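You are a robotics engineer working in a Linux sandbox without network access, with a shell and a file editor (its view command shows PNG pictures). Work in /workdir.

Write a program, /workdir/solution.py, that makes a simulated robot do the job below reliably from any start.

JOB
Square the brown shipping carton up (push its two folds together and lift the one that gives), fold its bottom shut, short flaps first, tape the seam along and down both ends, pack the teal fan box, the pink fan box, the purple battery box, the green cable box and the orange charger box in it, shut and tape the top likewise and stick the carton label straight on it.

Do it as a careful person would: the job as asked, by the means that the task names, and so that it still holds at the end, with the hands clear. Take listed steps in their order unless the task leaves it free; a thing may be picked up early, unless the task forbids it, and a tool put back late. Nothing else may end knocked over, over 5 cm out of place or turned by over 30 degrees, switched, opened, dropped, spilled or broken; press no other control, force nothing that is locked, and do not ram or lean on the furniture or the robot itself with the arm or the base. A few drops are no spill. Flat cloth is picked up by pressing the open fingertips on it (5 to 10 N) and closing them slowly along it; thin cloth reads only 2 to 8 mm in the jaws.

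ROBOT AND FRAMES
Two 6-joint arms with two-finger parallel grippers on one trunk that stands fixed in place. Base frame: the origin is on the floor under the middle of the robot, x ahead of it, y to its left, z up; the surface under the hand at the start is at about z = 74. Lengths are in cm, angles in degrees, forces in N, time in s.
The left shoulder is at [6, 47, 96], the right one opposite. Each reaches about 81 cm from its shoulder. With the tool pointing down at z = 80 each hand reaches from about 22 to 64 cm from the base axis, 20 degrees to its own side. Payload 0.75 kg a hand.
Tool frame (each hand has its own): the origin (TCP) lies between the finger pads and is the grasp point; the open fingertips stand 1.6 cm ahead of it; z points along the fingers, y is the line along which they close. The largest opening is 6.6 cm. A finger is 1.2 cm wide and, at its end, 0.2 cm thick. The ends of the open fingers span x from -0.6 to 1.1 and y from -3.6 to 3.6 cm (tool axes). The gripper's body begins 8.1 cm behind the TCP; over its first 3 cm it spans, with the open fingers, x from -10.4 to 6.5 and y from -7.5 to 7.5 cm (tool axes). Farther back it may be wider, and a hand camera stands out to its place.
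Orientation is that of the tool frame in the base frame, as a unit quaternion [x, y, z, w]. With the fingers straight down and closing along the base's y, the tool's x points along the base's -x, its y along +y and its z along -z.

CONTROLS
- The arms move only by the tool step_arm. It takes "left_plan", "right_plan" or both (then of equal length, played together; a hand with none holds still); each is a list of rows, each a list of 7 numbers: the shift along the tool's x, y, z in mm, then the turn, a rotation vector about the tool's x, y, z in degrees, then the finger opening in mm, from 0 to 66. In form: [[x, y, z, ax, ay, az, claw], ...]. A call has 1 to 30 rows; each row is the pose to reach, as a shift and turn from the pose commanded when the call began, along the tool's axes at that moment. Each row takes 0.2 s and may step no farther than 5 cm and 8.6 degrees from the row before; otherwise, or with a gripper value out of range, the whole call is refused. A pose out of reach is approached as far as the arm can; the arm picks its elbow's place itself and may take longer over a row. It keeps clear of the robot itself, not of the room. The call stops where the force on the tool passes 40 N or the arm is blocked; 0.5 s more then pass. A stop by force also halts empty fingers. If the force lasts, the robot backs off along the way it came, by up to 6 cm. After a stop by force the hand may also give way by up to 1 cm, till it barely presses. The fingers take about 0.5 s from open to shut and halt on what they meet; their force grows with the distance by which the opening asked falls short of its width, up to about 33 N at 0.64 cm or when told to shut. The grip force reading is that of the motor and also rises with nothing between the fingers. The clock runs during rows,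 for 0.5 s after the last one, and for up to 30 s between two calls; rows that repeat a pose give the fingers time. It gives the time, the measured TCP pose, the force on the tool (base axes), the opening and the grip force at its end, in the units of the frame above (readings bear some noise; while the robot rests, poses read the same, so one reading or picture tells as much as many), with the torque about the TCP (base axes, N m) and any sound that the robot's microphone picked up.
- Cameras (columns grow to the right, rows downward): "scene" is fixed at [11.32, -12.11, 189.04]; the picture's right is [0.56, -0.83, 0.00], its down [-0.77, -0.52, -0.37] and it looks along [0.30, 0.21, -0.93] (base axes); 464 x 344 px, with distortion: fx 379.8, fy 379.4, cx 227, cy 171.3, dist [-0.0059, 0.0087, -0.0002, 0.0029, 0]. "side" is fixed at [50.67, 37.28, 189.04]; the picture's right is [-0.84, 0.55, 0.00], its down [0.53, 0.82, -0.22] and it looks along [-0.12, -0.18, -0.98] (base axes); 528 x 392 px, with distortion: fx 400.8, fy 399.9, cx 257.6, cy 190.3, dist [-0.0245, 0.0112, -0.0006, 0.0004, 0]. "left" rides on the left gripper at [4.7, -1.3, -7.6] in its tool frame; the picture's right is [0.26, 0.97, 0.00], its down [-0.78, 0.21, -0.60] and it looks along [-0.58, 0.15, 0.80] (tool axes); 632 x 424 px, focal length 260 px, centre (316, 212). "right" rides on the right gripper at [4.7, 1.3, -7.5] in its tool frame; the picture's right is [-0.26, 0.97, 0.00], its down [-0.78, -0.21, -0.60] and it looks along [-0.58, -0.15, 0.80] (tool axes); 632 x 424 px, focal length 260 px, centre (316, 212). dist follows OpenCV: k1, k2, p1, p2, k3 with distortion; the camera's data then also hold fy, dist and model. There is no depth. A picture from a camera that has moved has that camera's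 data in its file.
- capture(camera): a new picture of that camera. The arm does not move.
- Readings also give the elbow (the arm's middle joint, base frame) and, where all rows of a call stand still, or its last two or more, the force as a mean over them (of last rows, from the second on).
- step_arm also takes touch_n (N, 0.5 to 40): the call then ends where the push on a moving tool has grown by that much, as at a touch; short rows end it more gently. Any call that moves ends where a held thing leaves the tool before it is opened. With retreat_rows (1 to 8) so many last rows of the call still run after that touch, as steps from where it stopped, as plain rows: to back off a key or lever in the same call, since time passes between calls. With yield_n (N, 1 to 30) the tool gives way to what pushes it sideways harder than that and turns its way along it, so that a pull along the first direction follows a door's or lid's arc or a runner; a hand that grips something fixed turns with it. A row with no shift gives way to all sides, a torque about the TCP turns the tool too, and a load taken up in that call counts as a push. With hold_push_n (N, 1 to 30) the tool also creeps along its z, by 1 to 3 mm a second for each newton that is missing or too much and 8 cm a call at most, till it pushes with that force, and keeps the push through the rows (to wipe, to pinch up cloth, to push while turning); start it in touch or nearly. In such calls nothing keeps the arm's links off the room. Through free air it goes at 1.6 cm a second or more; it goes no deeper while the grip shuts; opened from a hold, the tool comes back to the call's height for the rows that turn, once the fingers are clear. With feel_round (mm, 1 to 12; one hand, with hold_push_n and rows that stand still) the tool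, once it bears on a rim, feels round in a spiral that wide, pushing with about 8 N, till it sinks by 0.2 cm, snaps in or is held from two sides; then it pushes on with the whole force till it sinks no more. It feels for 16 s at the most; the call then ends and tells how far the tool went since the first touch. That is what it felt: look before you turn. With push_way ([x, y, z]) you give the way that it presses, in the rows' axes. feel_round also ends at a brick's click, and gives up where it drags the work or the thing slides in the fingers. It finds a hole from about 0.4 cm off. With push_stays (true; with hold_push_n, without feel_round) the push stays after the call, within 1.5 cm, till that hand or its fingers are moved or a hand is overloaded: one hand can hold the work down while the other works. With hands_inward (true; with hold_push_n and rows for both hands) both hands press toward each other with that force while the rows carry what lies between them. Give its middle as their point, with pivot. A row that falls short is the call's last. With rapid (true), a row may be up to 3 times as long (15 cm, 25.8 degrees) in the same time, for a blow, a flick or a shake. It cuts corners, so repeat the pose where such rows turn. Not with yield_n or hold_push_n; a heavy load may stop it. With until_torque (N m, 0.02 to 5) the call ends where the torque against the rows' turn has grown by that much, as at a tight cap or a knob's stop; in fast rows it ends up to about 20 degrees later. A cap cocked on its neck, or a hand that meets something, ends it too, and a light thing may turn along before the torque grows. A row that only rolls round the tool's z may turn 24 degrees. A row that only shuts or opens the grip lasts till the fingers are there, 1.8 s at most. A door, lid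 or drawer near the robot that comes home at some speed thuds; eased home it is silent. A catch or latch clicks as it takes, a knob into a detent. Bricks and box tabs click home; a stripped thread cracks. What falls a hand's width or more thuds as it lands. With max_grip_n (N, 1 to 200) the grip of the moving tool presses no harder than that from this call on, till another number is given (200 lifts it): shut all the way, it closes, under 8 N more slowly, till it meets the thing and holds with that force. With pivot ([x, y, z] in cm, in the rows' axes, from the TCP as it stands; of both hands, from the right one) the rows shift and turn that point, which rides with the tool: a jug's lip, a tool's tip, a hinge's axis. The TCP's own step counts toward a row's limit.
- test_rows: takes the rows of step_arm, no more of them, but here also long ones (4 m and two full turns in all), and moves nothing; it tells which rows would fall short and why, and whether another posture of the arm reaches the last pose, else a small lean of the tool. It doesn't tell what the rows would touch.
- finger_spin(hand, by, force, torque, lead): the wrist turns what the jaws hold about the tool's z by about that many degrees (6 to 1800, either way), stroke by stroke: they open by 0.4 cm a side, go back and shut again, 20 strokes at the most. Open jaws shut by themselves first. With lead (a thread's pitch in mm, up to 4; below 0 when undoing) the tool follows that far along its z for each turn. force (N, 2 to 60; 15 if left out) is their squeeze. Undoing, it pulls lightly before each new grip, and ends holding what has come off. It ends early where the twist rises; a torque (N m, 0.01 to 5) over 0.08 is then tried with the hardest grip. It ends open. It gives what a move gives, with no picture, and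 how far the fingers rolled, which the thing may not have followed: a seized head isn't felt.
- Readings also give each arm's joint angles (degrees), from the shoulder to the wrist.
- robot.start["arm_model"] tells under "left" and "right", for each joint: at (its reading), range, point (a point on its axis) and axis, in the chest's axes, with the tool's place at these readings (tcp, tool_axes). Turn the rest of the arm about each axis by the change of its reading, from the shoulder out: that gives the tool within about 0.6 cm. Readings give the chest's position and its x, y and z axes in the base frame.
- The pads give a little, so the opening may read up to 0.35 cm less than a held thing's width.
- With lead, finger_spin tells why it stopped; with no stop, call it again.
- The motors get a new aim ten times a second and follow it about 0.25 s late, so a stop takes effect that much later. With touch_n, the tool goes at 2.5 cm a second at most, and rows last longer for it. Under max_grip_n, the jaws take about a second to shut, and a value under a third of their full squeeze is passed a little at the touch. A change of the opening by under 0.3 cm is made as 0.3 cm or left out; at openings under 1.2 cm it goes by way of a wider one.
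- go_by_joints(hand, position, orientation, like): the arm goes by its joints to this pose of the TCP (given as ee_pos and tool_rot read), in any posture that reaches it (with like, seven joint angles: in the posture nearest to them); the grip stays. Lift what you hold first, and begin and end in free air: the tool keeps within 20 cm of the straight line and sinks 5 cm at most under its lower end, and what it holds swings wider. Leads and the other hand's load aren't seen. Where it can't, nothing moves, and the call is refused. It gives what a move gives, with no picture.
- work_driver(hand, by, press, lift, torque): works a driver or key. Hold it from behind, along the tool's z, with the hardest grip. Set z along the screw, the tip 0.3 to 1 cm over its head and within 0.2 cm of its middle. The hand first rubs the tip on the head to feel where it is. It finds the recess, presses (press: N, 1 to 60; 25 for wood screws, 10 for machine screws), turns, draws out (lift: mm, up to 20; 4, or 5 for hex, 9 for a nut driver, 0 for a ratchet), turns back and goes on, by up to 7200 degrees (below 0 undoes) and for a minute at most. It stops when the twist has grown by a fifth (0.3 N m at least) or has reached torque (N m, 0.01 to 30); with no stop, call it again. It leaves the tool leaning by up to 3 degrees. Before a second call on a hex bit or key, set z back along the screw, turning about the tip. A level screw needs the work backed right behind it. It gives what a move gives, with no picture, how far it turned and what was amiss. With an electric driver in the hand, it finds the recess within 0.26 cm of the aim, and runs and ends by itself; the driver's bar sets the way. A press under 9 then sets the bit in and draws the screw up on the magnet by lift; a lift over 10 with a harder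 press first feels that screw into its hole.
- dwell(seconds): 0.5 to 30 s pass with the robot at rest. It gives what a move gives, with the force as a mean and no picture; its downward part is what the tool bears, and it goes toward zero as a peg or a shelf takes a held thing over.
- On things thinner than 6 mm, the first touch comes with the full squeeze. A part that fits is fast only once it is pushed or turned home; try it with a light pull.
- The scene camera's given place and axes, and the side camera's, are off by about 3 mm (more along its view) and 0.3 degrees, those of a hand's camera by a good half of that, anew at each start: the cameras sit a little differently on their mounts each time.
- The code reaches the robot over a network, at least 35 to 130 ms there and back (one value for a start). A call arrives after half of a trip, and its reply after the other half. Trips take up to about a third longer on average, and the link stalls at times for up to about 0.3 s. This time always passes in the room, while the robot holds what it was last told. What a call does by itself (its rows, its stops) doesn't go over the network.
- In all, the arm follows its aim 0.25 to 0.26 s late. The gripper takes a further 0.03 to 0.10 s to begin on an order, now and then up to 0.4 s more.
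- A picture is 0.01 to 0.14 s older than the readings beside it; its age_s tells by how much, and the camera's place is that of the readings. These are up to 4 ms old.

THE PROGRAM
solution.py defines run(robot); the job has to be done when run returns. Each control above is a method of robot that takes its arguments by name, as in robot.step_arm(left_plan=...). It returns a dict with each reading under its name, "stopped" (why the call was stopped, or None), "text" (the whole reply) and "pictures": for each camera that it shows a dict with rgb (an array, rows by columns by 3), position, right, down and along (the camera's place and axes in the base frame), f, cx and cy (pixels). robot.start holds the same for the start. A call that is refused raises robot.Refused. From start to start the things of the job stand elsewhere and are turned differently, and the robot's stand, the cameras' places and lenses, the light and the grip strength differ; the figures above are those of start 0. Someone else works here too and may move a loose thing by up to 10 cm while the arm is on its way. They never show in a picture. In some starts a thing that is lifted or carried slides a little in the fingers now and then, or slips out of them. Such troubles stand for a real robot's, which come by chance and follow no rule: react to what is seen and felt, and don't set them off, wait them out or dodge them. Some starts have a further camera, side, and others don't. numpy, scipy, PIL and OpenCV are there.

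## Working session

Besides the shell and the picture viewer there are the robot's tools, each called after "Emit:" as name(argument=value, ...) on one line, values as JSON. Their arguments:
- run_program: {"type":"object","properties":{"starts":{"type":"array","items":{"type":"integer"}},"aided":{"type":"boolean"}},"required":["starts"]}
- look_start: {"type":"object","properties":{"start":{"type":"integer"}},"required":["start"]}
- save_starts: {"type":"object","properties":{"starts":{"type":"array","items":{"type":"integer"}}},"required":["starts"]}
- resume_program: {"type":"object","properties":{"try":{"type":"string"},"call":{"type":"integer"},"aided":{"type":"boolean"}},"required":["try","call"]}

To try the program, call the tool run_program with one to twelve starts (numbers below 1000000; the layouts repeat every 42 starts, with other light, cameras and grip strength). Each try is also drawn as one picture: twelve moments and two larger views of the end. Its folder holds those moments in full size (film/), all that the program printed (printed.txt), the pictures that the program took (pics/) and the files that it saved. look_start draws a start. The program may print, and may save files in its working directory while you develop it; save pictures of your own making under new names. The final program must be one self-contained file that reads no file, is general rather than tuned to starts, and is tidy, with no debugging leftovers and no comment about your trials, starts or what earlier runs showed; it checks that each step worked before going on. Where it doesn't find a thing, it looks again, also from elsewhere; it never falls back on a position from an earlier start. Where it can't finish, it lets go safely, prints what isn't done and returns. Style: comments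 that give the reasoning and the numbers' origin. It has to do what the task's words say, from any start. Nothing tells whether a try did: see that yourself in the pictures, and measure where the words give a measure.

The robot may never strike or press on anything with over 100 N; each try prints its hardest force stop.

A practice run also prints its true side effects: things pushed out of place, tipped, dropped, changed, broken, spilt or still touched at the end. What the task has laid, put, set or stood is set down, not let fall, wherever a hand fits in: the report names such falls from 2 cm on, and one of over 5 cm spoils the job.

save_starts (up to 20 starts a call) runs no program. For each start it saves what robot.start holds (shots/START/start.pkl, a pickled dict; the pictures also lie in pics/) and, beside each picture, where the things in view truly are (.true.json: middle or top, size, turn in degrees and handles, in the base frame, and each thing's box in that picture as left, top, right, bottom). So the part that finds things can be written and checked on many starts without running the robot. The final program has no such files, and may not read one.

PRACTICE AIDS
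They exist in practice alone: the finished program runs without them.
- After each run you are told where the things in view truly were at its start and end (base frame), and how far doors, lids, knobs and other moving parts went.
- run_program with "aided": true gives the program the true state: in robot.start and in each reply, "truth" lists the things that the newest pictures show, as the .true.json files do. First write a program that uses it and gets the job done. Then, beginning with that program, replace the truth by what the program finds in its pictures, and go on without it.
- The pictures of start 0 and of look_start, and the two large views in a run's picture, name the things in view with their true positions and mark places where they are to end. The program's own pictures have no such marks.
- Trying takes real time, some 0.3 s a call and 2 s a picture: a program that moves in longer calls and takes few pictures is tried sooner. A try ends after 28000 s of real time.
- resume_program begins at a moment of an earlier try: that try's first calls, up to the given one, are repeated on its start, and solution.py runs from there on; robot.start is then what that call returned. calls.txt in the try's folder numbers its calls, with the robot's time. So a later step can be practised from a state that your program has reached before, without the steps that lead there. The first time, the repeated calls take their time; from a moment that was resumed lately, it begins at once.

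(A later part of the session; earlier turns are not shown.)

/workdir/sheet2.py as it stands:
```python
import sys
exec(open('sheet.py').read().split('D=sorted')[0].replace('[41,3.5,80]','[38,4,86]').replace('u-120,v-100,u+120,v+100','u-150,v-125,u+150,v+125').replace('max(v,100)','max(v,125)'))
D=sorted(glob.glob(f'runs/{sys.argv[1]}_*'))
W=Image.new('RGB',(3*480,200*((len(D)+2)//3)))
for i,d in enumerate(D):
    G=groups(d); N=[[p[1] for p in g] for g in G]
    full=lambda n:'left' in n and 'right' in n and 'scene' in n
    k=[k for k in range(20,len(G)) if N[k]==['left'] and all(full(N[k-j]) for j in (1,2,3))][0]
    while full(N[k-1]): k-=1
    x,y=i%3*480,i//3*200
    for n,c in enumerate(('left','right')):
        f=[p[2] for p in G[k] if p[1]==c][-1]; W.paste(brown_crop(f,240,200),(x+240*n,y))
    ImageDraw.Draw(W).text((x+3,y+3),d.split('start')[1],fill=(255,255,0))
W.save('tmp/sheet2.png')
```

Emit:
run_program(starts=[258,259,260,261,262,263,264,265,266,267,268,420])

```text
start 258: the program ran to its end; ended at 889 s after 577 calls; force stops 0; side effects: none; picture: runs/179_start258/film.png
truly, at the start (base frame, cm): brown shipping carton middle [27.3, 17.9, 74.2], turned -81.0 degrees; teal fan box middle [47.0, 40.0, 77.3], turned 23.0 degrees; brown shipping carton inside top [22.9, 17.2, 83.3], turned -81.0 degrees; pink fan box middle [47.2, 53.6, 77.3], turned -178.0 degrees; purple battery box middle [26.1, 36.9, 75.2], turned 5.0 degrees; green cable box middle [30.6, 43.8, 75.2], turned -12.0 degrees; orange charger box middle [31.7, 52.7, 75.7], turned 23.0 degrees; carton label middle [40.7, -39.2, 81.5], turned -80.0 degrees; brown shipping carton back wall middle [30.0, 0.1, 75.2], turned to 178.0 degrees (shut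 90.0, open 0.0); brown shipping carton right wall middle [30.5, -3.4, 74.5], turned to 2.0 degrees (shut 90.0, open 0.0); brown shipping carton back bottom flap middle [20.5, -1.3, 75.2], turned to 0.0 degrees (shut 90.0, open 0.0); brown shipping carton back top flap middle [39.5, 1.5, 75.2], turned to 0.0 degrees (shut 90.0, open 0.0); brown shipping carton right bottom flap middle [21.4, -4.8, 74.5], turned to -0.0 degrees (shut 90.0, open 0.0); brown shipping carton right top flap middle [39.7, -2.0, 74.5], turned to -0.0 degrees (shut 90.0, open 0.0); brown shipping carton front bottom flap middle [17.8, 16.4, 74.2], turned to 0.0 degrees (shut 90.0, open 0.0); brown shipping carton left wall middle [26.8, 21.4, 74.9], turned to 2.0 degrees (shut 90.0, open 0.0)
truly, at the end (base frame, cm): brown shipping carton middle [55.0, 0.4, 79.2], turned -101.0 degrees; carton label middle [50.4, 1.3, 84.5], turned -11.0 degrees; brown shipping carton right top flap middle [44.5, -5.9, 83.9], turned to 90.0 degrees (shut 90.0, open 0.0); brown shipping carton right wall middle [43.6, -10.4, 79.2], turned to 89.9 degrees (shut 90.0, open 0.0); red tape gun middle [40.4, -21.3, 76.9], turned 1.0 degrees; brown shipping carton left top flap middle [47.5, 10.0, 83.9], turned to 90.0 degrees (shut 90.0, open 0.0); brown shipping carton back top flap middle [41.4, 2.9, 84.3], turned to 90.3 degrees (shut 90.0, open 0.0); brown shipping carton left wall middle [48.3, 14.5, 79.2], turned to 89.9 degrees (shut 90.0, open 0.0); label feeder middle [43.3, -38.7, 77.7], turned -80.0 degrees; brown shipping carton back wall middle [37.0, 3.7, 79.2], turned to 90.1 degrees (shut 90.0, open 0.0); brown shipping carton front top flap middle [50.5, 1.2, 84.3], turned to 90.3 degrees (shut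 90.0, open 0.0); brown shipping carton back bottom flap middle [41.4, 2.9, 74.2], turned to 90.0 degrees (shut 90.0, open 0.0)
truly, parts that move: brown shipping carton back wall turns from 90 (shut) to 0 (open) degrees: 178 at the start, 45 to 178 on the way, 90.1 at the end; brown shipping carton right wall turns from 90 (shut) to 0 (open) degrees: 2 at the start, 2 to 135 on the way, 89.9 at the end; brown shipping carton back bottom flap turns from 90 (shut) to 0 (open) degrees: 0 at the start, -0.6 to 90.3 on the way, 90 at the end; brown shipping carton back top flap turns from 90 (shut) to 0 (open) degrees: 0 at the start, -18.2 to 90.3 on the way, 90.3 at the end; brown shipping carton right bottom flap turns from 90 (shut) to 0 (open) degrees: -0 at the start, -0.7 to 111 on the way, 89.8 at the end; brown shipping carton right top flap turns from 90 (shut) to 0 (open) degrees: -0 at the start, -1.2 to 105.9 on the way, 90 at the end; brown shipping carton front bottom flap turns from 90 (shut) to 0 (open) degrees: 0 at the start, 0 to 90.3 on the way, 90 at the end; brown shipping carton left wall turns from 90 (shut) to 0 (open) degrees: 2 at the start, 2 to 135 on the way, 89.9 at the end
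The carton is packed and labelled.

start 259: the program ran to its end; ended at 885 s after 579 calls; force stops 0; side effects: none; picture: runs/179_start259/film.png
truly, at the start (base frame, cm): brown shipping carton middle [41.4, 12.4, 74.2], turned -86.0 degrees; teal fan box middle [52.4, 32.3, 77.3], turned -166.0 degrees; brown shipping carton inside top [37.0, 12.1, 83.3], turned -86.0 degrees; pink fan box middle [55.6, 47.8, 77.3], turned 38.0 degrees; purple battery box middle [26.1, 32.5, 75.2], turned -29.0 degrees; green cable box middle [27.1, 44.6, 75.2], turned 77.0 degrees; orange charger box middle [38.2, 51.6, 75.7], turned -105.0 degrees; carton label middle [51.1, -40.2, 81.5], turned -101.0 degrees; brown shipping carton front bottom flap middle [31.8, 11.7, 74.2], turned to 0.0 degrees (shut 90.0, open 0.0); brown shipping carton left bottom flap middle [31.9, 15.2, 74.9], turned to 0.0 degrees (shut 90.0, open 0.0); brown shipping carton back bottom flap middle [33.2, -6.2, 75.2], turned to 0.0 degrees (shut 90.0, open 0.0); brown shipping carton right bottom flap middle [33.9, -9.7, 74.5], turned to -0.0 degrees (shut 90.0, open 0.0); brown shipping carton left wall middle [41.1, 15.9, 74.9], turned to 2.0 degrees (shut 90.0, open 0.0); brown shipping carton back wall middle [42.8, -5.5, 75.2], turned to 178.0 degrees (shut 90.0, open 0.0); brown shipping carton right wall middle [43.1, -9.0, 74.5], turned to 2.0 degrees (shut 90.0, open 0.0); brown shipping carton front top flap middle [51.0, 13.2, 74.2], turned to 0.0 degrees (shut 90.0, open 0.0)
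truly, at the end (base frame, cm): brown shipping carton middle [53.4, 2.0, 79.2], turned -95.0 degrees; carton label middle [48.5, 2.8, 84.5], turned -5.0 degrees; brown shipping carton right top flap middle [43.7, -5.1, 83.9], turned to 90.0 degrees (shut 90.0, open 0.0); brown shipping carton left top flap middle [44.9, 11.0, 83.9], turned to 90.0 degrees (shut 90.0, open 0.0); brown shipping carton right wall middle [43.2, -9.7, 79.2], turned to 90.9 degrees (shut 90.0, open 0.0); brown shipping carton back top flap middle [39.7, 3.5, 84.3], turned to 90.3 degrees (shut 90.0, open 0.0); brown shipping carton left wall middle [45.4, 15.6, 79.2], turned to 90.9 degrees (shut 90.0, open 0.0); brown shipping carton back wall middle [35.1, 3.9, 79.2], turned to 89.1 degrees (shut 90.0, open 0.0); red tape gun middle [46.7, -24.0, 76.9], turned 2.0 degrees; brown shipping carton front top flap middle [48.9, 2.4, 84.3], turned to 90.3 degrees (shut 90.0, open 0.0)
truly, parts that move: brown shipping carton front bottom flap turns from 90 (shut) to 0 (open) degrees: 0 at the start, 0 to 90.3 on the way, 90 at the end; brown shipping carton left bottom flap turns from 90 (shut) to 0 (open) degrees: 0 at the start, -0.7 to 110.5 on the way, 89.8 at the end; brown shipping carton back bottom flap turns from 90 (shut) to 0 (open) degrees: 0 at the start, -0.6 to 90.3 on the way, 90 at the end; brown shipping carton right bottom flap turns from 90 (shut) to 0 (open) degrees: -0 at the start, -0.8 to 110.8 on the way, 89.8 at the end; brown shipping carton left wall turns from 90 (shut) to 0 (open) degrees: 2 at the start, 2 to 135 on the way, 90.9 at the end; brown shipping carton back wall turns from 90 (shut) to 0 (open) degrees: 178 at the start, 45 to 178 on the way, 89.1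 at the end; brown shipping carton right wall turns from 90 (shut) to 0 (open) degrees: 2 at the start, 2 to 135 on the way, 90.9 at the end; brown shipping carton front top flap turns from 90 (shut) to 0 (open) degrees: 0 at the start, -18.9 to 90.3 on the way, 90.3 at the end
The carton is packed and labelled.

start 260: the program ran to its end; ended at 883 s after 570 calls; force stops 0; side effects: none; picture: runs/179_start260/film.png
truly, at the start (base frame, cm): brown shipping carton middle [39.0, 14.0, 74.2], turned -90.0 degrees; teal fan box middle [48.9, 31.2, 77.3], turned 173.0 degrees; brown shipping carton inside top [34.5, 14.0, 83.3], turned -90.0 degrees; pink fan box middle [55.5, 46.9, 77.3], turned 16.0 degrees; purple battery box middle [39.0, 47.5, 75.2], turned -7.0 degrees; green cable box middle [31.0, 39.2, 75.2], turned -3.0 degrees; orange charger box middle [29.8, 54.0, 75.7], turned -93.0 degrees; carton label middle [49.5, -39.0, 81.5], turned -90.0 degrees; brown shipping carton back bottom flap middle [29.4, -4.0, 75.2], turned to 0.0 degrees (shut 90.0, open 0.0); brown shipping carton front bottom flap middle [29.4, 14.0, 74.2], turned to 0.0 degrees (shut 90.0, open 0.0); brown shipping carton right bottom flap middle [29.8, -7.5, 74.5], turned to -0.0 degrees (shut 90.0, open 0.0); brown shipping carton back wall middle [39.0, -4.0, 75.2], turned to 178.0 degrees (shut 90.0, open 0.0); brown shipping carton left bottom flap middle [29.8, 17.5, 74.9], turned to 0.0 degrees (shut 90.0, open 0.0); brown shipping carton right wall middle [39.0, -7.5, 74.5], turned to 2.0 degrees (shut 90.0, open 0.0); brown shipping carton left wall middle [39.0, 17.5, 74.9], turned to 2.0 degrees (shut 90.0, open 0.0); brown shipping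 carton back top flap middle [48.6, -4.0, 75.2], turned to 0.0 degrees (shut 90.0, open 0.0)
truly, at the end (base frame, cm): brown shipping carton middle [55.6, 1.0, 79.2], turned -99.0 degrees; carton label middle [51.2, 2.2, 84.5], turned -9.0 degrees; brown shipping carton right top flap middle [45.3, -5.4, 83.9], turned to 90.0 degrees (shut 90.0, open 0.0); brown shipping carton right wall middle [44.5, -9.9, 79.2], turned to 91.1 degrees (shut 90.0, open 0.0); red tape gun middle [40.8, -26.0, 76.9], turned 11.0 degrees; brown shipping carton left top flap middle [47.7, 10.7, 83.9], turned to 90.0 degrees (shut 90.0, open 0.0); brown shipping carton back top flap middle [42.0, 3.5, 84.3], turned to 90.3 degrees (shut 90.0, open 0.0); brown shipping carton left wall middle [48.6, 15.2, 79.2], turned to 91.1 degrees (shut 90.0, open 0.0); brown shipping carton back wall middle [37.5, 4.3, 79.2], turned to 88.9 degrees (shut 90.0, open 0.0); brown shipping carton front top flap middle [51.1, 1.7, 84.3], turned to 90.3 degrees (shut 90.0, open 0.0); label feeder middle [52.1, -39.0, 77.7], turned -90.0 degrees; brown shipping carton back bottom flap middle [42.0, 3.5, 74.2], turned to 90.0 degrees (shut 90.0, open 0.0)
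truly, parts that move: brown shipping carton back bottom flap turns from 90 (shut) to 0 (open) degrees: 0 at the start, -0.1 to 90.3 on the way, 90 at the end; brown shipping carton front bottom flap turns from 90 (shut) to 0 (open) degrees: 0 at the start, 0 to 90.3 on the way, 90 at the end; brown shipping carton right bottom flap turns from 90 (shut) to 0 (open) degrees: -0 at the start, -0 to 110.6 on the way, 89.8 at the end; brown shipping carton back wall turns from 90 (shut) to 0 (open) degrees: 178 at the start, 45 to 178 on the way, 88.9 at the end; brown shipping carton left bottom flap turns from 90 (shut) to 0 (open) degrees: 0 at the start, -0.9 to 109.6 on the way, 89.8 at the end; brown shipping carton right wall turns from 90 (shut) to 0 (open) degrees: 2 at the start, 2 to 135 on the way, 91.1 at the end; brown shipping carton left wall turns from 90 (shut) to 0 (open) degrees: 2 at the start, 2 to 135 on the way, 91.1 at the end; brown shipping carton back top flap turns from 90 (shut) to 0 (open) degrees: 0 at the start, -19.6 to 90.3 on the way, 90.3 at the end
The carton is packed and labelled.

start 261: the program ran to its end; ended at 896 s after 576 calls; force stops 0; side effects: none; picture: runs/179_start261/film.png
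truly, at the start (base frame, cm): brown shipping carton middle [41.5, 10.3, 74.2], turned -113.0 degrees; teal fan box middle [49.7, 35.2, 77.3], turned 0.0 degrees; brown shipping carton inside top [37.4, 12.0, 83.3], turned -113.0 degrees; pink fan box middle [44.0, 43.9, 77.3], turned 7.0 degrees; purple battery box middle [27.2, 49.2, 75.2], turned -102.0 degrees; green cable box middle [32.3, 30.3, 75.2], turned -36.0 degrees; orange charger box middle [50.3, 54.1, 75.7], turned -92.0 degrees; carton label middle [50.3, -41.0, 81.5], turned -77.0 degrees; brown shipping carton back wall middle [34.6, -6.3, 75.2], turned to 178.0 degrees (shut 90.0, open 0.0); brown shipping carton back bottom flap middle [25.7, -2.6, 75.2], turned to 0.0 degrees (shut 90.0, open 0.0); brown shipping carton right wall middle [33.2, -9.6, 74.5], turned to 2.0 degrees (shut 90.0, open 0.0); brown shipping carton back top flap middle [43.5, -10.0, 75.2], turned to 0.0 degrees (shut 90.0, open 0.0); brown shipping carton right bottom flap middle [24.7, -6.0, 74.5], turned to -0.0 degrees (shut 90.0, open 0.0); brown shipping carton right top flap middle [41.8, -13.1, 74.5], turned to -0.0 degrees (shut 90.0, open 0.0); brown shipping carton front bottom flap middle [32.6, 14.0, 74.2], turned to 0.0 degrees (shut 90.0, open 0.0); brown shipping carton left wall middle [42.8, 13.5, 74.9], turned to 2.0 degrees (shut 90.0, open 0.0)
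truly, at the end (base frame, cm): brown shipping carton middle [49.9, 0.8, 79.2], turned -102.0 degrees; carton label middle [45.6, 2.5, 84.5], turned -12.0 degrees; brown shipping carton right top flap middle [39.3, -5.2, 83.9], turned to 90.0 degrees (shut 90.0, open 0.0); brown shipping carton right wall middle [38.3, -9.7, 79.2], turned to 90.2 degrees (shut 90.0, open 0.0); brown shipping carton left top flap middle [42.6, 10.6, 83.9], turned to 90.0 degrees (shut 90.0, open 0.0); brown shipping carton back top flap middle [36.4, 3.7, 84.3], turned to 90.3 degrees (shut 90.0, open 0.0); brown shipping carton left wall middle [43.6, 15.1, 79.2], turned to 90.2 degrees (shut 90.0, open 0.0); brown shipping carton front top flap middle [45.4, 1.7, 84.3], turned to 90.3 degrees (shut 90.0, open 0.0); brown shipping carton back wall middle [32.0, 4.6, 79.2], turned to 89.8 degrees (shut 90.0, open 0.0); red tape gun middle [49.7, -27.6, 76.9], turned -5.0 degrees; brown shipping carton back bottom flap middle [36.4, 3.7, 74.2], turned to 90.0 degrees (shut 90.0, open 0.0); brown shipping carton front bottom flap middle [45.4, 1.7, 74.2], turned to 90.0 degrees (shut 90.0, open 0.0)
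truly, parts that move: brown shipping carton back wall turns from 90 (shut) to 0 (open) degrees: 178 at the start, 45 to 178 on the way, 89.8 at the end; brown shipping carton back bottom flap turns from 90 (shut) to 0 (open) degrees: 0 at the start, -0.6 to 90.3 on the way, 90 at the end; brown shipping carton right wall turns from 90 (shut) to 0 (open) degrees: 2 at the start, 2 to 135 on the way, 90.2 at the end; brown shipping carton back top flap turns from 90 (shut) to 0 (open) degrees: 0 at the start, -19.7 to 90.3 on the way, 90.3 at the end; brown shipping carton right bottom flap turns from 90 (shut) to 0 (open) degrees: -0 at the start, -0.5 to 111.2 on the way, 89.8 at the end; brown shipping carton right top flap turns from 90 (shut) to 0 (open) degrees: -0 at the start, -0.3 to 105.9 on the way, 90 at the end; brown shipping carton front bottom flap turns from 90 (shut) to 0 (open) degrees: 0 at the start, 0 to 90.3 on the way, 90 at the end; brown shipping carton left wall turns from 90 (shut) to 0 (open) degrees: 2 at the start, 2 to 135 on the way, 90.2 at the end
The carton is packed and labelled.

start 262: the program ran to its end; ended at 1032 s after 648 calls; force stops 0; side effects: none; picture: runs/179_start262/film.png
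truly, at the start (base frame, cm): brown shipping carton middle [42.1, 15.3, 74.2], turned -102.0 degrees; teal fan box middle [60.5, 32.5, 77.3], turned -179.0 degrees; brown shipping carton inside top [37.7, 16.2, 83.3], turned -102.0 degrees; pink fan box middle [54.7, 42.5, 77.3], turned 11.0 degrees; purple battery box middle [25.0, 44.3, 75.2], turned -85.0 degrees; green cable box middle [33.1, 40.9, 75.2], turned -138.0 degrees; orange charger box middle [46.0, 54.2, 75.7], turned 175.0 degrees; carton label middle [62.3, -29.8, 81.5], turned -93.0 degrees; brown shipping carton back bottom flap middle [28.9, -0.4, 75.2], turned to 0.0 degrees (shut 90.0, open 0.0); brown shipping carton right bottom flap middle [28.6, -3.9, 74.5], turned to -0.0 degrees (shut 90.0, open 0.0); brown shipping carton back wall middle [38.4, -2.3, 75.2], turned to 178.0 degrees (shut 90.0, open 0.0); brown shipping carton right wall middle [37.6, -5.8, 74.5], turned to 2.0 degrees (shut 90.0, open 0.0); brown shipping carton front bottom flap middle [32.6, 17.2, 74.2], turned to 0.0 degrees (shut 90.0, open 0.0); brown shipping carton back top flap middle [47.8, -4.3, 75.2], turned to 0.0 degrees (shut 90.0, open 0.0); brown shipping carton left bottom flap middle [33.8, 20.6, 74.9], turned to 0.0 degrees (shut 90.0, open 0.0); brown shipping carton right top flap middle [46.7, -7.7, 74.5], turned to -0.0 degrees (shut 90.0, open 0.0)
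truly, at the end (base frame, cm): brown shipping carton middle [55.4, 0.4, 79.2], turned -100.0 degrees; carton label middle [50.9, 2.0, 84.5], turned -11.0 degrees; brown shipping carton right top flap middle [45.0, -5.8, 83.9], turned to 90.0 degrees (shut 90.0, open 0.0); brown shipping carton right wall middle [44.1, -10.3, 79.2], turned to 90.6 degrees (shut 90.0, open 0.0); red tape gun middle [40.6, -30.1, 76.9], turned 22.0 degrees; brown shipping carton back top flap middle [41.9, 3.1, 84.3], turned to 90.3 degrees (shut 90.0, open 0.0); brown shipping carton left top flap middle [47.8, 10.2, 83.9], turned to 90.0 degrees (shut 90.0, open 0.0); brown shipping carton left wall middle [48.7, 14.7, 79.2], turned to 90.6 degrees (shut 90.0, open 0.0); brown shipping carton back wall middle [37.4, 4.0, 79.2], turned to 89.4 degrees (shut 90.0, open 0.0); brown shipping carton front top flap middle [50.9, 1.3, 84.3], turned to 90.3 degrees (shut 90.0, open 0.0)
truly, parts that move: brown shipping carton back bottom flap turns from 90 (shut) to 0 (open) degrees: 0 at the start, -0.6 to 90.3 on the way, 90 at the end; brown shipping carton right bottom flap turns from 90 (shut) to 0 (open) degrees: -0 at the start, -0.9 to 111.1 on the way, 89.7 at the end; brown shipping carton back wall turns from 90 (shut) to 0 (open) degrees: 178 at the start, 45 to 178 on the way, 89.4 at the end; brown shipping carton right wall turns from 90 (shut) to 0 (open) degrees: 2 at the start, 2 to 135 on the way, 90.6 at the end; brown shipping carton front bottom flap turns from 90 (shut) to 0 (open) degrees: 0 at the start, 0 to 90.3 on the way, 90 at the end; brown shipping carton back top flap turns from 90 (shut) to 0 (open) degrees: 0 at the start, -17.5 to 90.3 on the way, 90.3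 at the end; brown shipping carton left bottom flap turns from 90 (shut) to 0 (open) degrees: 0 at the start, 0 to 109.9 on the way, 89.8 at the end; brown shipping carton right top flap turns from 90 (shut) to 0 (open) degrees: -0 at the start, -0.1 to 105.9 on the way, 90 at the end
While taping, the arm was stopped: stopped in row 9 (right hand): the held thing left the tool; the commanded pose is now the measured one.
The carton is packed and labelled.

start 263: the program ran to its end; ended at 940 s after 602 calls; force stops 0; side effects: none; picture: runs/179_start263/film.png
truly, at the start (base frame, cm): brown shipping carton middle [41.9, 15.3, 74.2], turned -101.0 degrees; teal fan box middle [59.6, 37.5, 77.3], turned -23.0 degrees; brown shipping carton inside top [37.5, 16.1, 83.3], turned -101.0 degrees; pink fan box middle [41.0, 41.1, 77.3], turned 59.0 degrees; purple battery box middle [26.9, 34.5, 75.2], turned 20.0 degrees; green cable box middle [27.2, 53.1, 75.2], turned -20.0 degrees; orange charger box middle [28.0, 43.0, 75.7], turned 32.0 degrees; carton label middle [60.7, -38.0, 81.5], turned -88.0 degrees; brown shipping carton back bottom flap middle [28.9, -0.5, 75.2], turned to 0.0 degrees (shut 90.0, open 0.0); brown shipping carton right bottom flap middle [28.6, -4.0, 74.5], turned to -0.0 degrees (shut 90.0, open 0.0); brown shipping carton back wall middle [38.4, -2.4, 75.2], turned to 178.0 degrees (shut 90.0, open 0.0); brown shipping carton right wall middle [37.7, -5.8, 74.5], turned to 2.0 degrees (shut 90.0, open 0.0); brown shipping carton front bottom flap middle [32.4, 17.1, 74.2], turned to 0.0 degrees (shut 90.0, open 0.0); brown shipping carton left bottom flap middle [33.5, 20.5, 74.9], turned to 0.0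 degrees (shut 90.0, open 0.0); brown shipping carton left wall middle [42.5, 18.7, 74.9], turned to 2.0 degrees (shut 90.0, open 0.0); brown shipping carton back top flap middle [47.8, -4.2, 75.2], turned to 0.0 degrees (shut 90.0, open 0.0)
truly, at the end (base frame, cm): brown shipping carton middle [49.2, 2.0, 79.2], turned -98.0 degrees; carton label middle [44.8, 3.1, 84.5], turned -9.0 degrees; brown shipping carton right top flap middle [39.1, -4.7, 83.9], turned to 90.0 degrees (shut 90.0, open 0.0); brown shipping carton left top flap middle [41.3, 11.4, 83.9], turned to 90.0 degrees (shut 90.0, open 0.0); brown shipping carton right wall middle [38.4, -9.2, 79.2], turned to 90.3 degrees (shut 90.0, open 0.0); brown shipping carton left wall middle [41.9, 15.9, 79.2], turned to 90.3 degrees (shut 90.0, open 0.0); brown shipping carton back top flap middle [35.6, 4.1, 84.3], turned to 90.3 degrees (shut 90.0, open 0.0); brown shipping carton front top flap middle [44.7, 2.7, 84.3], turned to 90.3 degrees (shut 90.0, open 0.0); red tape gun middle [44.9, -23.6, 76.9], turned 1.0 degrees; brown shipping carton back wall middle [31.1, 4.7, 79.2], turned to 89.7 degrees (shut 90.0, open 0.0)
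truly, parts that move: brown shipping carton back bottom flap turns from 90 (shut) to 0 (open) degrees: 0 at the start, -0.3 to 90.3 on the way, 90 at the end; brown shipping carton right bottom flap turns from 90 (shut) to 0 (open) degrees: -0 at the start, -0 to 110.7 on the way, 89.8 at the end; brown shipping carton back wall turns from 90 (shut) to 0 (open) degrees: 178 at the start, 45 to 178 on the way, 89.7 at the end; brown shipping carton right wall turns from 90 (shut) to 0 (open) degrees: 2 at the start, 2 to 135 on the way, 90.3 at the end; brown shipping carton front bottom flap turns from 90 (shut) to 0 (open) degrees: 0 at the start, 0 to 90.3 on the way, 90 at the end; brown shipping carton left bottom flap turns from 90 (shut) to 0 (open) degrees: 0 at the start, -0.5 to 109.8 on the way, 89.8 at the end; brown shipping carton left wall turns from 90 (shut) to 0 (open) degrees: 2 at the start, 2 to 135 on the way, 90.3 at the end; brown shipping carton back top flap turns from 90 (shut) to 0 (open) degrees: 0 at the start, -19.5 to 90.3 on the way, 90.3 at the end
While packing the green box, the fingers missed the green box.
The carton is packed and labelled.

start 264: the program ran to its end; ended at 917 s after 585 calls; force stops 0; side effects: none; picture: runs/179_start264/film.png
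truly, at the start (base frame, cm): brown shipping carton middle [39.0, 14.0, 74.2], turned -90.0 degrees; teal fan box middle [51.2, 33.5, 77.3], turned -24.0 degrees; brown shipping carton inside top [34.5, 14.0, 83.3], turned -90.0 degrees; pink fan box middle [46.1, 50.7, 77.3], turned 161.0 degrees; purple battery box middle [58.9, 23.2, 75.2], turned -177.0 degrees; green cable box middle [31.0, 39.2, 75.2], turned -3.0 degrees; orange charger box middle [28.5, 50.1, 75.7], turned -27.0 degrees; carton label middle [49.5, -39.0, 81.5], turned -90.0 degrees; brown shipping carton back bottom flap middle [29.4, -4.0, 75.2], turned to 0.0 degrees (shut 90.0, open 0.0); brown shipping carton back wall middle [39.0, -4.0, 75.2], turned to 178.0 degrees (shut 90.0, open 0.0); brown shipping carton front bottom flap middle [29.4, 14.0, 74.2], turned to 0.0 degrees (shut 90.0, open 0.0); brown shipping carton left bottom flap middle [29.8, 17.5, 74.9], turned to 0.0 degrees (shut 90.0, open 0.0); brown shipping carton left wall middle [39.0, 17.5, 74.9], turned to 2.0 degrees (shut 90.0, open 0.0); brown shipping carton back top flap middle [48.6, -4.0, 75.2], turned to 0.0 degrees (shut 90.0, open 0.0); brown shipping carton front top flap middle [48.6, 14.0, 74.2], turned to 0.0 degrees (shut 90.0, open 0.0); brown shipping carton left top flap middle [48.2, 17.5, 74.9], turned to 0.0 degrees (shut 90.0, open 0.0)
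truly, at the end (base frame, cm): brown shipping carton middle [49.7, 1.6, 79.2], turned -100.0 degrees; carton label middle [45.0, 2.5, 84.5], turned -10.0 degrees; brown shipping carton right top flap middle [39.3, -4.6, 83.9], turned to 90.0 degrees (shut 90.0, open 0.0); brown shipping carton right wall middle [38.4, -9.1, 79.2], turned to 90.7 degrees (shut 90.0, open 0.0); brown shipping carton left top flap middle [42.1, 11.4, 83.9], turned to 90.0 degrees (shut 90.0, open 0.0); brown shipping carton back top flap middle [36.2, 4.3, 84.3], turned to 90.3 degrees (shut 90.0, open 0.0); red tape gun middle [40.6, -25.8, 76.9], turned 11.0 degrees; brown shipping carton left wall middle [42.9, 15.8, 79.2], turned to 90.7 degrees (shut 90.0, open 0.0); brown shipping carton front top flap middle [45.2, 2.4, 84.3], turned to 90.3 degrees (shut 90.0, open 0.0); brown shipping carton back wall middle [31.7, 5.1, 79.2], turned to 89.3 degrees (shut 90.0, open 0.0); label feeder middle [52.1, -39.0, 77.7], turned -90.0 degrees
truly, parts that move: brown shipping carton back bottom flap turns from 90 (shut) to 0 (open) degrees: 0 at the start, -1.4 to 90.3 on the way, 90 at the end; brown shipping carton back wall turns from 90 (shut) to 0 (open) degrees: 178 at the start, 45 to 178 on the way, 89.3 at the end; brown shipping carton front bottom flap turns from 90 (shut) to 0 (open) degrees: 0 at the start, 0 to 90.3 on the way, 90 at the end; brown shipping carton left bottom flap turns from 90 (shut) to 0 (open) degrees: 0 at the start, -0.9 to 109.7 on the way, 89.8 at the end; brown shipping carton left wall turns from 90 (shut) to 0 (open) degrees: 2 at the start, 2 to 135 on the way, 90.7 at the end; brown shipping carton back top flap turns from 90 (shut) to 0 (open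) degrees: 0 at the start, -17.4 to 90.3 on the way, 90.3 at the end; brown shipping carton front top flap turns from 90 (shut) to 0 (open) degrees: 0 at the start, -17.7 to 90.3 on the way, 90.3 at the end; brown shipping carton left top flap turns from 90 (shut) to 0 (open) degrees: 0 at the start, -1.5 to 105.9 on the way, 90 at the end
While taping, the arm was stopped: stopped in row 7 (right hand): the held thing left the tool; the commanded pose is now the measured one.
The carton is packed and labelled.

start 265: the program ran to its end; ended at 984 s after 631 calls; force stops 0; side effects: none; picture: runs/179_start265/film.png
truly, at the start (base frame, cm): teal fan box middle [54.3, 35.9, 77.3], turned 176.0 degrees; brown shipping carton inside top [27.3, 21.0, 83.3], turned -85.0 degrees; pink fan box middle [52.5, 50.7, 77.3], turned -108.0 degrees; purple battery box middle [24.6, 47.3, 75.2], turned 79.0 degrees; green cable box middle [35.6, 38.8, 75.2], turned -166.0 degrees; orange charger box middle [32.9, 48.0, 75.7], turned -128.0 degrees; carton label middle [59.6, -34.6, 81.5], turned -96.0 degrees; red tape gun middle [39.1, -28.4, 76.9], turned 11.0 degrees; brown shipping carton left top flap middle [40.6, 25.6, 74.9], turned to 0.0 degrees (shut 90.0, open 0.0); label feeder middle [62.2, -34.9, 77.7], turned -96.0 degrees; brown shipping carton left wall middle [31.4, 24.9, 74.9], turned to 2.0 degrees (shut 90.0, open 0.0); brown shipping carton front top flap middle [41.3, 22.2, 74.2], turned to 0.0 degrees (shut 90.0, open 0.0); brown shipping carton left bottom flap middle [22.2, 24.1, 74.9], turned to 0.0 degrees (shut 90.0, open 0.0); brown shipping carton front bottom flap middle [22.1, 20.6, 74.2], turned to 0.0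 degrees (shut 90.0, open 0.0); wide plug middle [46.8, -79.4, 74.4], turned -90.0 degrees
truly, at the end (base frame, cm): brown shipping carton middle [52.7, 1.3, 79.2], turned -101.0 degrees; carton label middle [48.1, 2.2, 84.5], turned -10.0 degrees; brown shipping carton right top flap middle [42.2, -5.0, 83.9], turned to 90.0 degrees (shut 90.0, open 0.0); brown shipping carton right wall middle [41.3, -9.5, 79.2], turned to 89.8 degrees (shut 90.0, open 0.0); red tape gun middle [39.5, -28.3, 76.9], turned 13.0 degrees; brown shipping carton left top flap middle [45.1, 11.0, 83.9], turned to 90.0 degrees (shut 90.0, open 0.0); brown shipping carton back top flap middle [39.1, 3.8, 84.3], turned to 90.3 degrees (shut 90.0, open 0.0); brown shipping carton left wall middle [46.0, 15.5, 79.2], turned to 89.8 degrees (shut 90.0, open 0.0); brown shipping carton front top flap middle [48.2, 2.2, 84.3], turned to 90.3 degrees (shut 90.0, open 0.0); brown shipping carton back wall middle [34.6, 4.7, 79.2], turned to 90.2 degrees (shut 90.0, open 0.0)
truly, parts that move: brown shipping carton left top flap turns from 90 (shut) to 0 (open) degrees: 0 at the start, -2.2 to 105.9 on the way, 90 at the end; brown shipping carton left wall turns from 90 (shut) to 0 (open) degrees: 2 at the start, 2 to 135 on the way, 89.8 at the end; brown shipping carton front top flap turns from 90 (shut) to 0 (open) degrees: 0 at the start, -17.2 to 90.3 on the way, 90.3 at the end; brown shipping carton left bottom flap turns from 90 (shut) to 0 (open) degrees: 0 at the start, -1.7 to 110.2 on the way, 89.8 at the end; brown shipping carton front bottom flap turns from 90 (shut) to 0 (open) degrees: 0 at the start, -1.4 to 90.3 on the way, 90.1 at the end; brown shipping carton back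 wall turns from 90 (shut) to 0 (open) degrees: 178 at the start, 45 to 178 on the way, 90.2 at the end; brown shipping carton back bottom flap turns from 90 (shut) to 0 (open) degrees: 0 at the start, -1.9 to 90.3 on the way, 90 at the end; brown shipping carton back top flap turns from 90 (shut) to 0 (open) degrees: 0 at the start, -17.5 to 90.3 on the way, 90.3 at the end
While putting the tape gun back, the arm was stopped: stopped in row 13 (right hand): the held thing left the tool; the commanded pose is now the measured one.
While putting the tape gun back, the arm was stopped: stopped in row 2 (right hand): the held thing left the tool; the commanded pose is now the measured one.
The carton is packed and labelled.

start 266: the program ran to its end; ended at 900 s after 574 calls; force stops 0; side effects: none; picture: runs/179_start266/film.png
truly, at the start (base frame, cm): brown shipping carton middle [35.3, 16.2, 74.2], turned -83.0 degrees; teal fan box middle [49.3, 39.8, 77.3], turned 12.0 degrees; brown shipping carton inside top [30.9, 15.6, 83.3], turned -83.0 degrees; pink fan box middle [53.5, 55.6, 77.3], turned 62.0 degrees; purple battery box middle [29.0, 42.8, 75.2], turned 102.0 degrees; green cable box middle [40.5, 54.9, 75.2], turned 36.0 degrees; orange charger box middle [30.3, 53.4, 75.7], turned 106.0 degrees; carton label middle [38.8, -35.6, 81.5], turned -89.0 degrees; brown shipping carton back bottom flap middle [28.1, -2.9, 75.2], turned to 0.0 degrees (shut 90.0, open 0.0); brown shipping carton back wall middle [37.6, -1.6, 75.2], turned to 178.0 degrees (shut 90.0, open 0.0); brown shipping carton right bottom flap middle [28.9, -6.3, 74.5], turned to -0.0 degrees (shut 90.0, open 0.0); brown shipping carton front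 bottom flap middle [25.8, 15.0, 74.2], turned to 0.0 degrees (shut 90.0, open 0.0); brown shipping carton left bottom flap middle [25.7, 18.5, 74.9], turned to 0.0 degrees (shut 90.0, open 0.0); brown shipping carton back top flap middle [47.2, -0.4, 75.2], turned to 0.0 degrees (shut 90.0, open 0.0); brown shipping carton left wall middle [34.9, 19.7, 74.9], turned to 2.0 degrees (shut 90.0, open 0.0); brown shipping carton front top flap middle [44.9, 17.4, 74.2], turned to 0.0 degrees (shut 90.0, open 0.0)
truly, at the end (base frame, cm): brown shipping carton middle [54.0, 1.8, 79.2], turned -98.0 degrees; carton label middle [48.9, 3.3, 84.5], turned -8.0 degrees; brown shipping carton right top flap middle [43.9, -4.8, 83.9], turned to 90.0 degrees (shut 90.0, open 0.0); brown shipping carton right wall middle [43.2, -9.3, 79.2], turned to 91.3 degrees (shut 90.0, open 0.0); brown shipping carton left top flap middle [45.9, 11.3, 83.9], turned to 90.0 degrees (shut 90.0, open 0.0); brown shipping carton back top flap middle [40.4, 4.1, 84.3], turned to 90.3 degrees (shut 90.0, open 0.0); label feeder middle [41.4, -35.6, 77.7], turned -89.0 degrees; brown shipping carton left wall middle [46.6, 15.9, 79.2], turned to 91.3 degrees (shut 90.0, open 0.0); red tape gun middle [46.0, -18.4, 76.9], turned -1.0 degrees; brown shipping carton back wall middle [35.8, 4.8, 79.2], turned to 88.7 degrees (shut 90.0, open 0.0); brown shipping carton front top flap middle [49.4, 2.4, 84.3], turned to 90.3 degrees (shut 90.0, open 0.0); brown shipping carton back bottom flap middle [40.4, 4.1, 74.2], turned to 90.0 degrees (shut 90.0, open 0.0)
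truly, parts that move: brown shipping carton back bottom flap turns from 90 (shut) to 0 (open) degrees: 0 at the start, -1.5 to 90.3 on the way, 90 at the end; brown shipping carton back wall turns from 90 (shut) to 0 (open) degrees: 178 at the start, 45 to 178 on the way, 88.7 at the end; brown shipping carton right bottom flap turns from 90 (shut) to 0 (open) degrees: -0 at the start, -1.7 to 111.1 on the way, 89.7 at the end; brown shipping carton front bottom flap turns from 90 (shut) to 0 (open) degrees: 0 at the start, 0 to 90.3 on the way, 90 at the end; brown shipping carton left bottom flap turns from 90 (shut) to 0 (open) degrees: 0 at the start, -1 to 109.9 on the way, 89.8 at the end; brown shipping carton back top flap turns from 90 (shut) to 0 (open) degrees: 0 at the start, -18 to 90.3 on the way, 90.3 at the end; brown shipping carton left wall turns from 90 (shut) to 0 (open) degrees: 2 at the start, 2 to 135 on the way, 91.3 at the end; brown shipping carton front top flap turns from 90 (shut) to 0 (open) degrees: 0 at the start, -18.8 to 90.3 on the way, 90.3 at the end
The carton is packed and labelled.

start 267: the program ran to its end; ended at 882 s after 573 calls; force stops 0; side effects: none; picture: runs/179_start267/film.png
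truly, at the start (base frame, cm): brown shipping carton middle [37.1, 12.2, 74.2], turned -90.0 degrees; teal fan box middle [45.9, 32.3, 77.3], turned 5.0 degrees; brown shipping carton inside top [32.6, 12.2, 83.3], turned -90.0 degrees; pink fan box middle [47.7, 44.6, 77.3], turned 152.0 degrees; purple battery box middle [28.6, 30.2, 75.2], turned 150.0 degrees; green cable box middle [26.6, 41.4, 75.2], turned 146.0 degrees; orange charger box middle [29.9, 52.9, 75.7], turned -117.0 degrees; carton label middle [37.9, -41.3, 81.5], turned -121.0 degrees; brown shipping carton back bottom flap middle [27.3, -5.8, 75.2], turned to 0.0 degrees (shut 90.0, open 0.0); brown shipping carton back wall middle [36.9, -5.8, 75.2], turned to 178.0 degrees (shut 90.0, open 0.0); brown shipping carton right bottom flap middle [27.7, -9.3, 74.5], turned to -0.0 degrees (shut 90.0, open 0.0); brown shipping carton front bottom flap middle [27.4, 12.2, 74.2], turned to 0.0 degrees (shut 90.0, open 0.0); brown shipping carton left bottom flap middle [27.8, 15.7, 74.9], turned to 0.0 degrees (shut 90.0, open 0.0); brown shipping carton right wall middle [36.9, -9.4, 74.5], turned to 2.0 degrees (shut 90.0, open 0.0); brown shipping carton left wall middle [37.1, 15.7, 74.9], turned to 2.0 degrees (shut 90.0, open 0.0); brown shipping carton back top flap middle [46.6, -5.9, 75.2], turned to 0.0 degrees (shut 90.0, open 0.0)
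truly, at the end (base frame, cm): brown shipping carton middle [53.5, 0.8, 79.2], turned -99.0 degrees; carton label middle [48.7, 1.9, 84.5], turned -11.0 degrees; brown shipping carton right top flap middle [43.1, -5.7, 83.9], turned to 90.0 degrees (shut 90.0, open 0.0); brown shipping carton right wall middle [42.3, -10.2, 79.2], turned to 90.1 degrees (shut 90.0, open 0.0); brown shipping carton left top flap middle [45.7, 10.3, 83.9], turned to 90.0 degrees (shut 90.0, open 0.0); brown shipping carton back top flap middle [39.9, 3.1, 84.3], turned to 90.3 degrees (shut 90.0, open 0.0); brown shipping carton left wall middle [46.5, 14.8, 79.2], turned to 90.1 degrees (shut 90.0, open 0.0); brown shipping carton back wall middle [35.3, 3.8, 79.2], turned to 89.9 degrees (shut 90.0, open 0.0); brown shipping carton front top flap middle [49.0, 1.5, 84.3], turned to 90.3 degrees (shut 90.0, open 0.0); red tape gun middle [47.2, -25.4, 76.9], turned -3.0 degrees; label feeder middle [40.2, -42.6, 77.7], turned -122.0 degrees
truly, parts that move: brown shipping carton back bottom flap turns from 90 (shut) to 0 (open) degrees: 0 at the start, -0.3 to 90.3 on the way, 90 at the end; brown shipping carton back wall turns from 90 (shut) to 0 (open) degrees: 178 at the start, 45 to 178 on the way, 89.9 at the end; brown shipping carton right bottom flap turns from 90 (shut) to 0 (open) degrees: -0 at the start, -0 to 111.6 on the way, 89.8 at the end; brown shipping carton front bottom flap turns from 90 (shut) to 0 (open) degrees: 0 at the start, 0 to 90.3 on the way, 90 at the end; brown shipping carton left bottom flap turns from 90 (shut) to 0 (open) degrees: 0 at the start, -0.5 to 110.2 on the way, 89.8 at the end; brown shipping carton right wall turns from 90 (shut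) to 0 (open) degrees: 2 at the start, 2 to 135 on the way, 90.1 at the end; brown shipping carton left wall turns from 90 (shut) to 0 (open) degrees: 2 at the start, 2 to 135 on the way, 90.1 at the end; brown shipping carton back top flap turns from 90 (shut) to 0 (open) degrees: 0 at the start, -17.1 to 90.3 on the way, 90.3 at the end
The carton is packed and labelled.

start 268: the program ran to its end; ended at 965 s after 605 calls; force stops 0; side effects: none; picture: runs/179_start268/film.png
truly, at the start (base frame, cm): brown shipping carton middle [36.6, 16.0, 74.2], turned -95.0 degrees; teal fan box middle [58.8, 23.0, 77.3], turned -85.0 degrees; brown shipping carton inside top [32.2, 16.3, 83.3], turned -95.0 degrees; pink fan box middle [50.6, 51.0, 77.3], turned -155.0 degrees; purple battery box middle [44.3, 32.9, 75.2], turned -1.0 degrees; green cable box middle [34.8, 45.3, 75.2], turned -179.0 degrees; orange charger box middle [34.6, 33.8, 75.7], turned 159.0 degrees; carton label middle [61.8, -26.8, 81.5], turned -96.0 degrees; red tape gun middle [39.5, -24.7, 76.9], turned -6.0 degrees; brown shipping carton left bottom flap middle [27.7, 20.2, 74.9], turned to 0.0 degrees (shut 90.0, open 0.0); brown shipping carton left wall middle [36.9, 19.5, 74.9], turned to 2.0 degrees (shut 90.0, open 0.0); brown shipping carton front bottom flap middle [27.0, 16.8, 74.2], turned to 0.0 degrees (shut 90.0, open 0.0); label feeder middle [64.4, -27.1, 77.7], turned -96.0 degrees; brown shipping carton left top flap middle [46.1, 18.7, 74.9], turned to 0.0 degrees (shut 90.0, open 0.0); brown shipping carton front top flap middle [46.2, 15.2, 74.2], turned to 0.0 degrees (shut 90.0, open 0.0); wide plug middle [46.8, -79.4, 74.4], turned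 -90.0 degrees
truly, at the end (base frame, cm): brown shipping carton middle [49.1, 2.3, 79.2], turned -97.0 degrees; carton label middle [44.2, 3.5, 84.5], turned -8.0 degrees; brown shipping carton right top flap middle [39.0, -4.7, 83.9], turned to 90.0 degrees (shut 90.0, open 0.0); brown shipping carton left top flap middle [40.9, 11.4, 83.9], turned to 90.0 degrees (shut 90.0, open 0.0); brown shipping carton right wall middle [38.5, -9.2, 79.2], turned to 90.2 degrees (shut 90.0, open 0.0); brown shipping carton left wall middle [41.5, 16.0, 79.2], turned to 90.2 degrees (shut 90.0, open 0.0); red tape gun middle [39.3, -24.8, 76.9], turned -5.0 degrees; brown shipping carton back top flap middle [35.4, 4.0, 84.3], turned to 90.3 degrees (shut 90.0, open 0.0); brown shipping carton front top flap middle [44.6, 2.8, 84.3], turned to 90.3 degrees (shut 90.0, open 0.0); brown shipping carton back wall middle [30.9, 4.5, 79.2], turned to 89.8 degrees (shut 90.0, open 0.0)
truly, parts that move: brown shipping carton left bottom flap turns from 90 (shut) to 0 (open) degrees: 0 at the start, -0.8 to 109.7 on the way, 89.8 at the end; brown shipping carton left wall turns from 90 (shut) to 0 (open) degrees: 2 at the start, 2 to 135 on the way, 90.2 at the end; brown shipping carton front bottom flap turns from 90 (shut) to 0 (open) degrees: 0 at the start, 0 to 90.3 on the way, 90 at the end; brown shipping carton left top flap turns from 90 (shut) to 0 (open) degrees: 0 at the start, -1 to 105.8 on the way, 90 at the end; brown shipping carton front top flap turns from 90 (shut) to 0 (open) degrees: 0 at the start, -20.1 to 90.3 on the way, 90.3 at the end; brown shipping carton right wall turns from 90 (shut) to 0 (open) degrees: 2 at the start, 2 to 135 on the way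, 90.2 at the end; brown shipping carton back wall turns from 90 (shut) to 0 (open) degrees: 178 at the start, 45 to 178 on the way, 89.8 at the end; brown shipping carton right top flap turns from 90 (shut) to 0 (open) degrees: -0 at the start, -0.3 to 105.8 on the way, 90 at the end
While packing the orange box, the arm was stopped: stopped in row 5 (left hand): the held thing left the tool; the commanded pose is now the measured one.
The carton is packed and labelled.

start 420: the program ran to its end; ended at 930 s after 594 calls; force stops 0; side effects: none; picture: runs/179_start420/film.png
truly, at the start (base frame, cm): brown shipping carton middle [40.9, 17.8, 74.2], turned -93.0 degrees; teal fan box middle [38.7, 37.8, 77.3], turned -7.0 degrees; brown shipping carton inside top [36.4, 18.0, 83.3], turned -93.0 degrees; pink fan box middle [48.0, 48.9, 77.3], turned 175.0 degrees; purple battery box middle [23.4, 54.9, 75.2], turned -101.0 degrees; green cable box middle [45.4, 59.1, 75.2], turned 5.0 degrees; orange charger box middle [31.3, 58.6, 75.7], turned -82.0 degrees; carton label middle [45.5, -39.3, 81.5], turned -68.0 degrees; brown shipping carton back wall middle [40.0, -0.2, 75.2], turned to 178.0 degrees (shut 90.0, open 0.0); brown shipping carton back bottom flap middle [30.4, 0.3, 75.2], turned to 0.0 degrees (shut 90.0, open 0.0); brown shipping carton back top flap middle [49.6, -0.7, 75.2], turned to 0.0 degrees (shut 90.0, open 0.0); brown shipping carton front bottom flap middle [31.3, 18.2, 74.2], turned to 0.0 degrees (shut 90.0, open 0.0); red tape gun middle [39.1, -21.9, 76.9], turned 2.0 degrees; brown shipping carton left bottom flap middle [31.8, 21.7, 74.9], turned to 0.0 degrees (shut 90.0, open 0.0); brown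 shipping carton left wall middle [41.1, 21.3, 74.9], turned to 2.0 degrees (shut 90.0, open 0.0); brown shipping carton front top flap middle [50.5, 17.3, 74.2], turned to 0.0 degrees (shut 90.0, open 0.0)
truly, at the end (base frame, cm): brown shipping carton middle [49.0, 2.8, 79.2], turned -96.0 degrees; carton label middle [44.6, 3.7, 84.5], turned -6.0 degrees; brown shipping carton right top flap middle [39.0, -4.2, 83.9], turned to 90.0 degrees (shut 90.0, open 0.0); brown shipping carton left top flap middle [40.7, 11.9, 83.9], turned to 90.0 degrees (shut 90.0, open 0.0); brown shipping carton right wall middle [38.4, -8.8, 79.2], turned to 90.1 degrees (shut 90.0, open 0.0); brown shipping carton left wall middle [41.2, 16.4, 79.2], turned to 90.1 degrees (shut 90.0, open 0.0); red tape gun middle [39.2, -21.7, 76.9], turned 3.0 degrees; brown shipping carton back top flap middle [35.2, 4.4, 84.3], turned to 90.3 degrees (shut 90.0, open 0.0); brown shipping carton front top flap middle [44.4, 3.3, 84.3], turned to 90.3 degrees (shut 90.0, open 0.0); brown shipping carton back wall middle [30.7, 4.9, 79.2], turned to 89.9 degrees (shut 90.0, open 0.0); label feeder middle [47.9, -38.3, 77.7], turned -68.0 degrees
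truly, parts that move: brown shipping carton back wall turns from 90 (shut) to 0 (open) degrees: 178 at the start, 45 to 178 on the way, 89.9 at the end; brown shipping carton back bottom flap turns from 90 (shut) to 0 (open) degrees: 0 at the start, -0.5 to 90.3 on the way, 90 at the end; brown shipping carton back top flap turns from 90 (shut) to 0 (open) degrees: 0 at the start, -16.1 to 90.3 on the way, 90.3 at the end; brown shipping carton front bottom flap turns from 90 (shut) to 0 (open) degrees: 0 at the start, 0 to 90.3 on the way, 90 at the end; brown shipping carton left bottom flap turns from 90 (shut) to 0 (open) degrees: 0 at the start, -1.2 to 110.1 on the way, 89.8 at the end; brown shipping carton left wall turns from 90 (shut) to 0 (open) degrees: 2 at the start, 2 to 135 on the way, 90.1 at the end; brown shipping carton front top flap turns from 90 (shut) to 0 (open) degrees: 0 at the start, -17.7 to 90.3 on the way, 90.3 at the end; brown shipping carton left top flap turns from 90 (shut) to 0 (open) degrees: 0 at the start, -0.9 to 105.8 on the way, 90 at the end
While packing the pink box, the arm was stopped: stopped in row 7 (left hand): the held thing left the tool; the commanded pose is now the measured one.
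The carton is packed and labelled.
```

```bash
cd /workdir && cmp solution.py tmp/final179.py && echo same && python3 sheet.py 179 && python3 sheet2.py 179 && ls -la tmp/sheet.png tmp/sheet2.png
```

```text
same
-rw-r--r-- 1 agent agent 2854620 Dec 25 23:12 tmp/sheet.png
-rw-r--r-- 1 agent agent 1732773 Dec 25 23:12 tmp/sheet2.png
```

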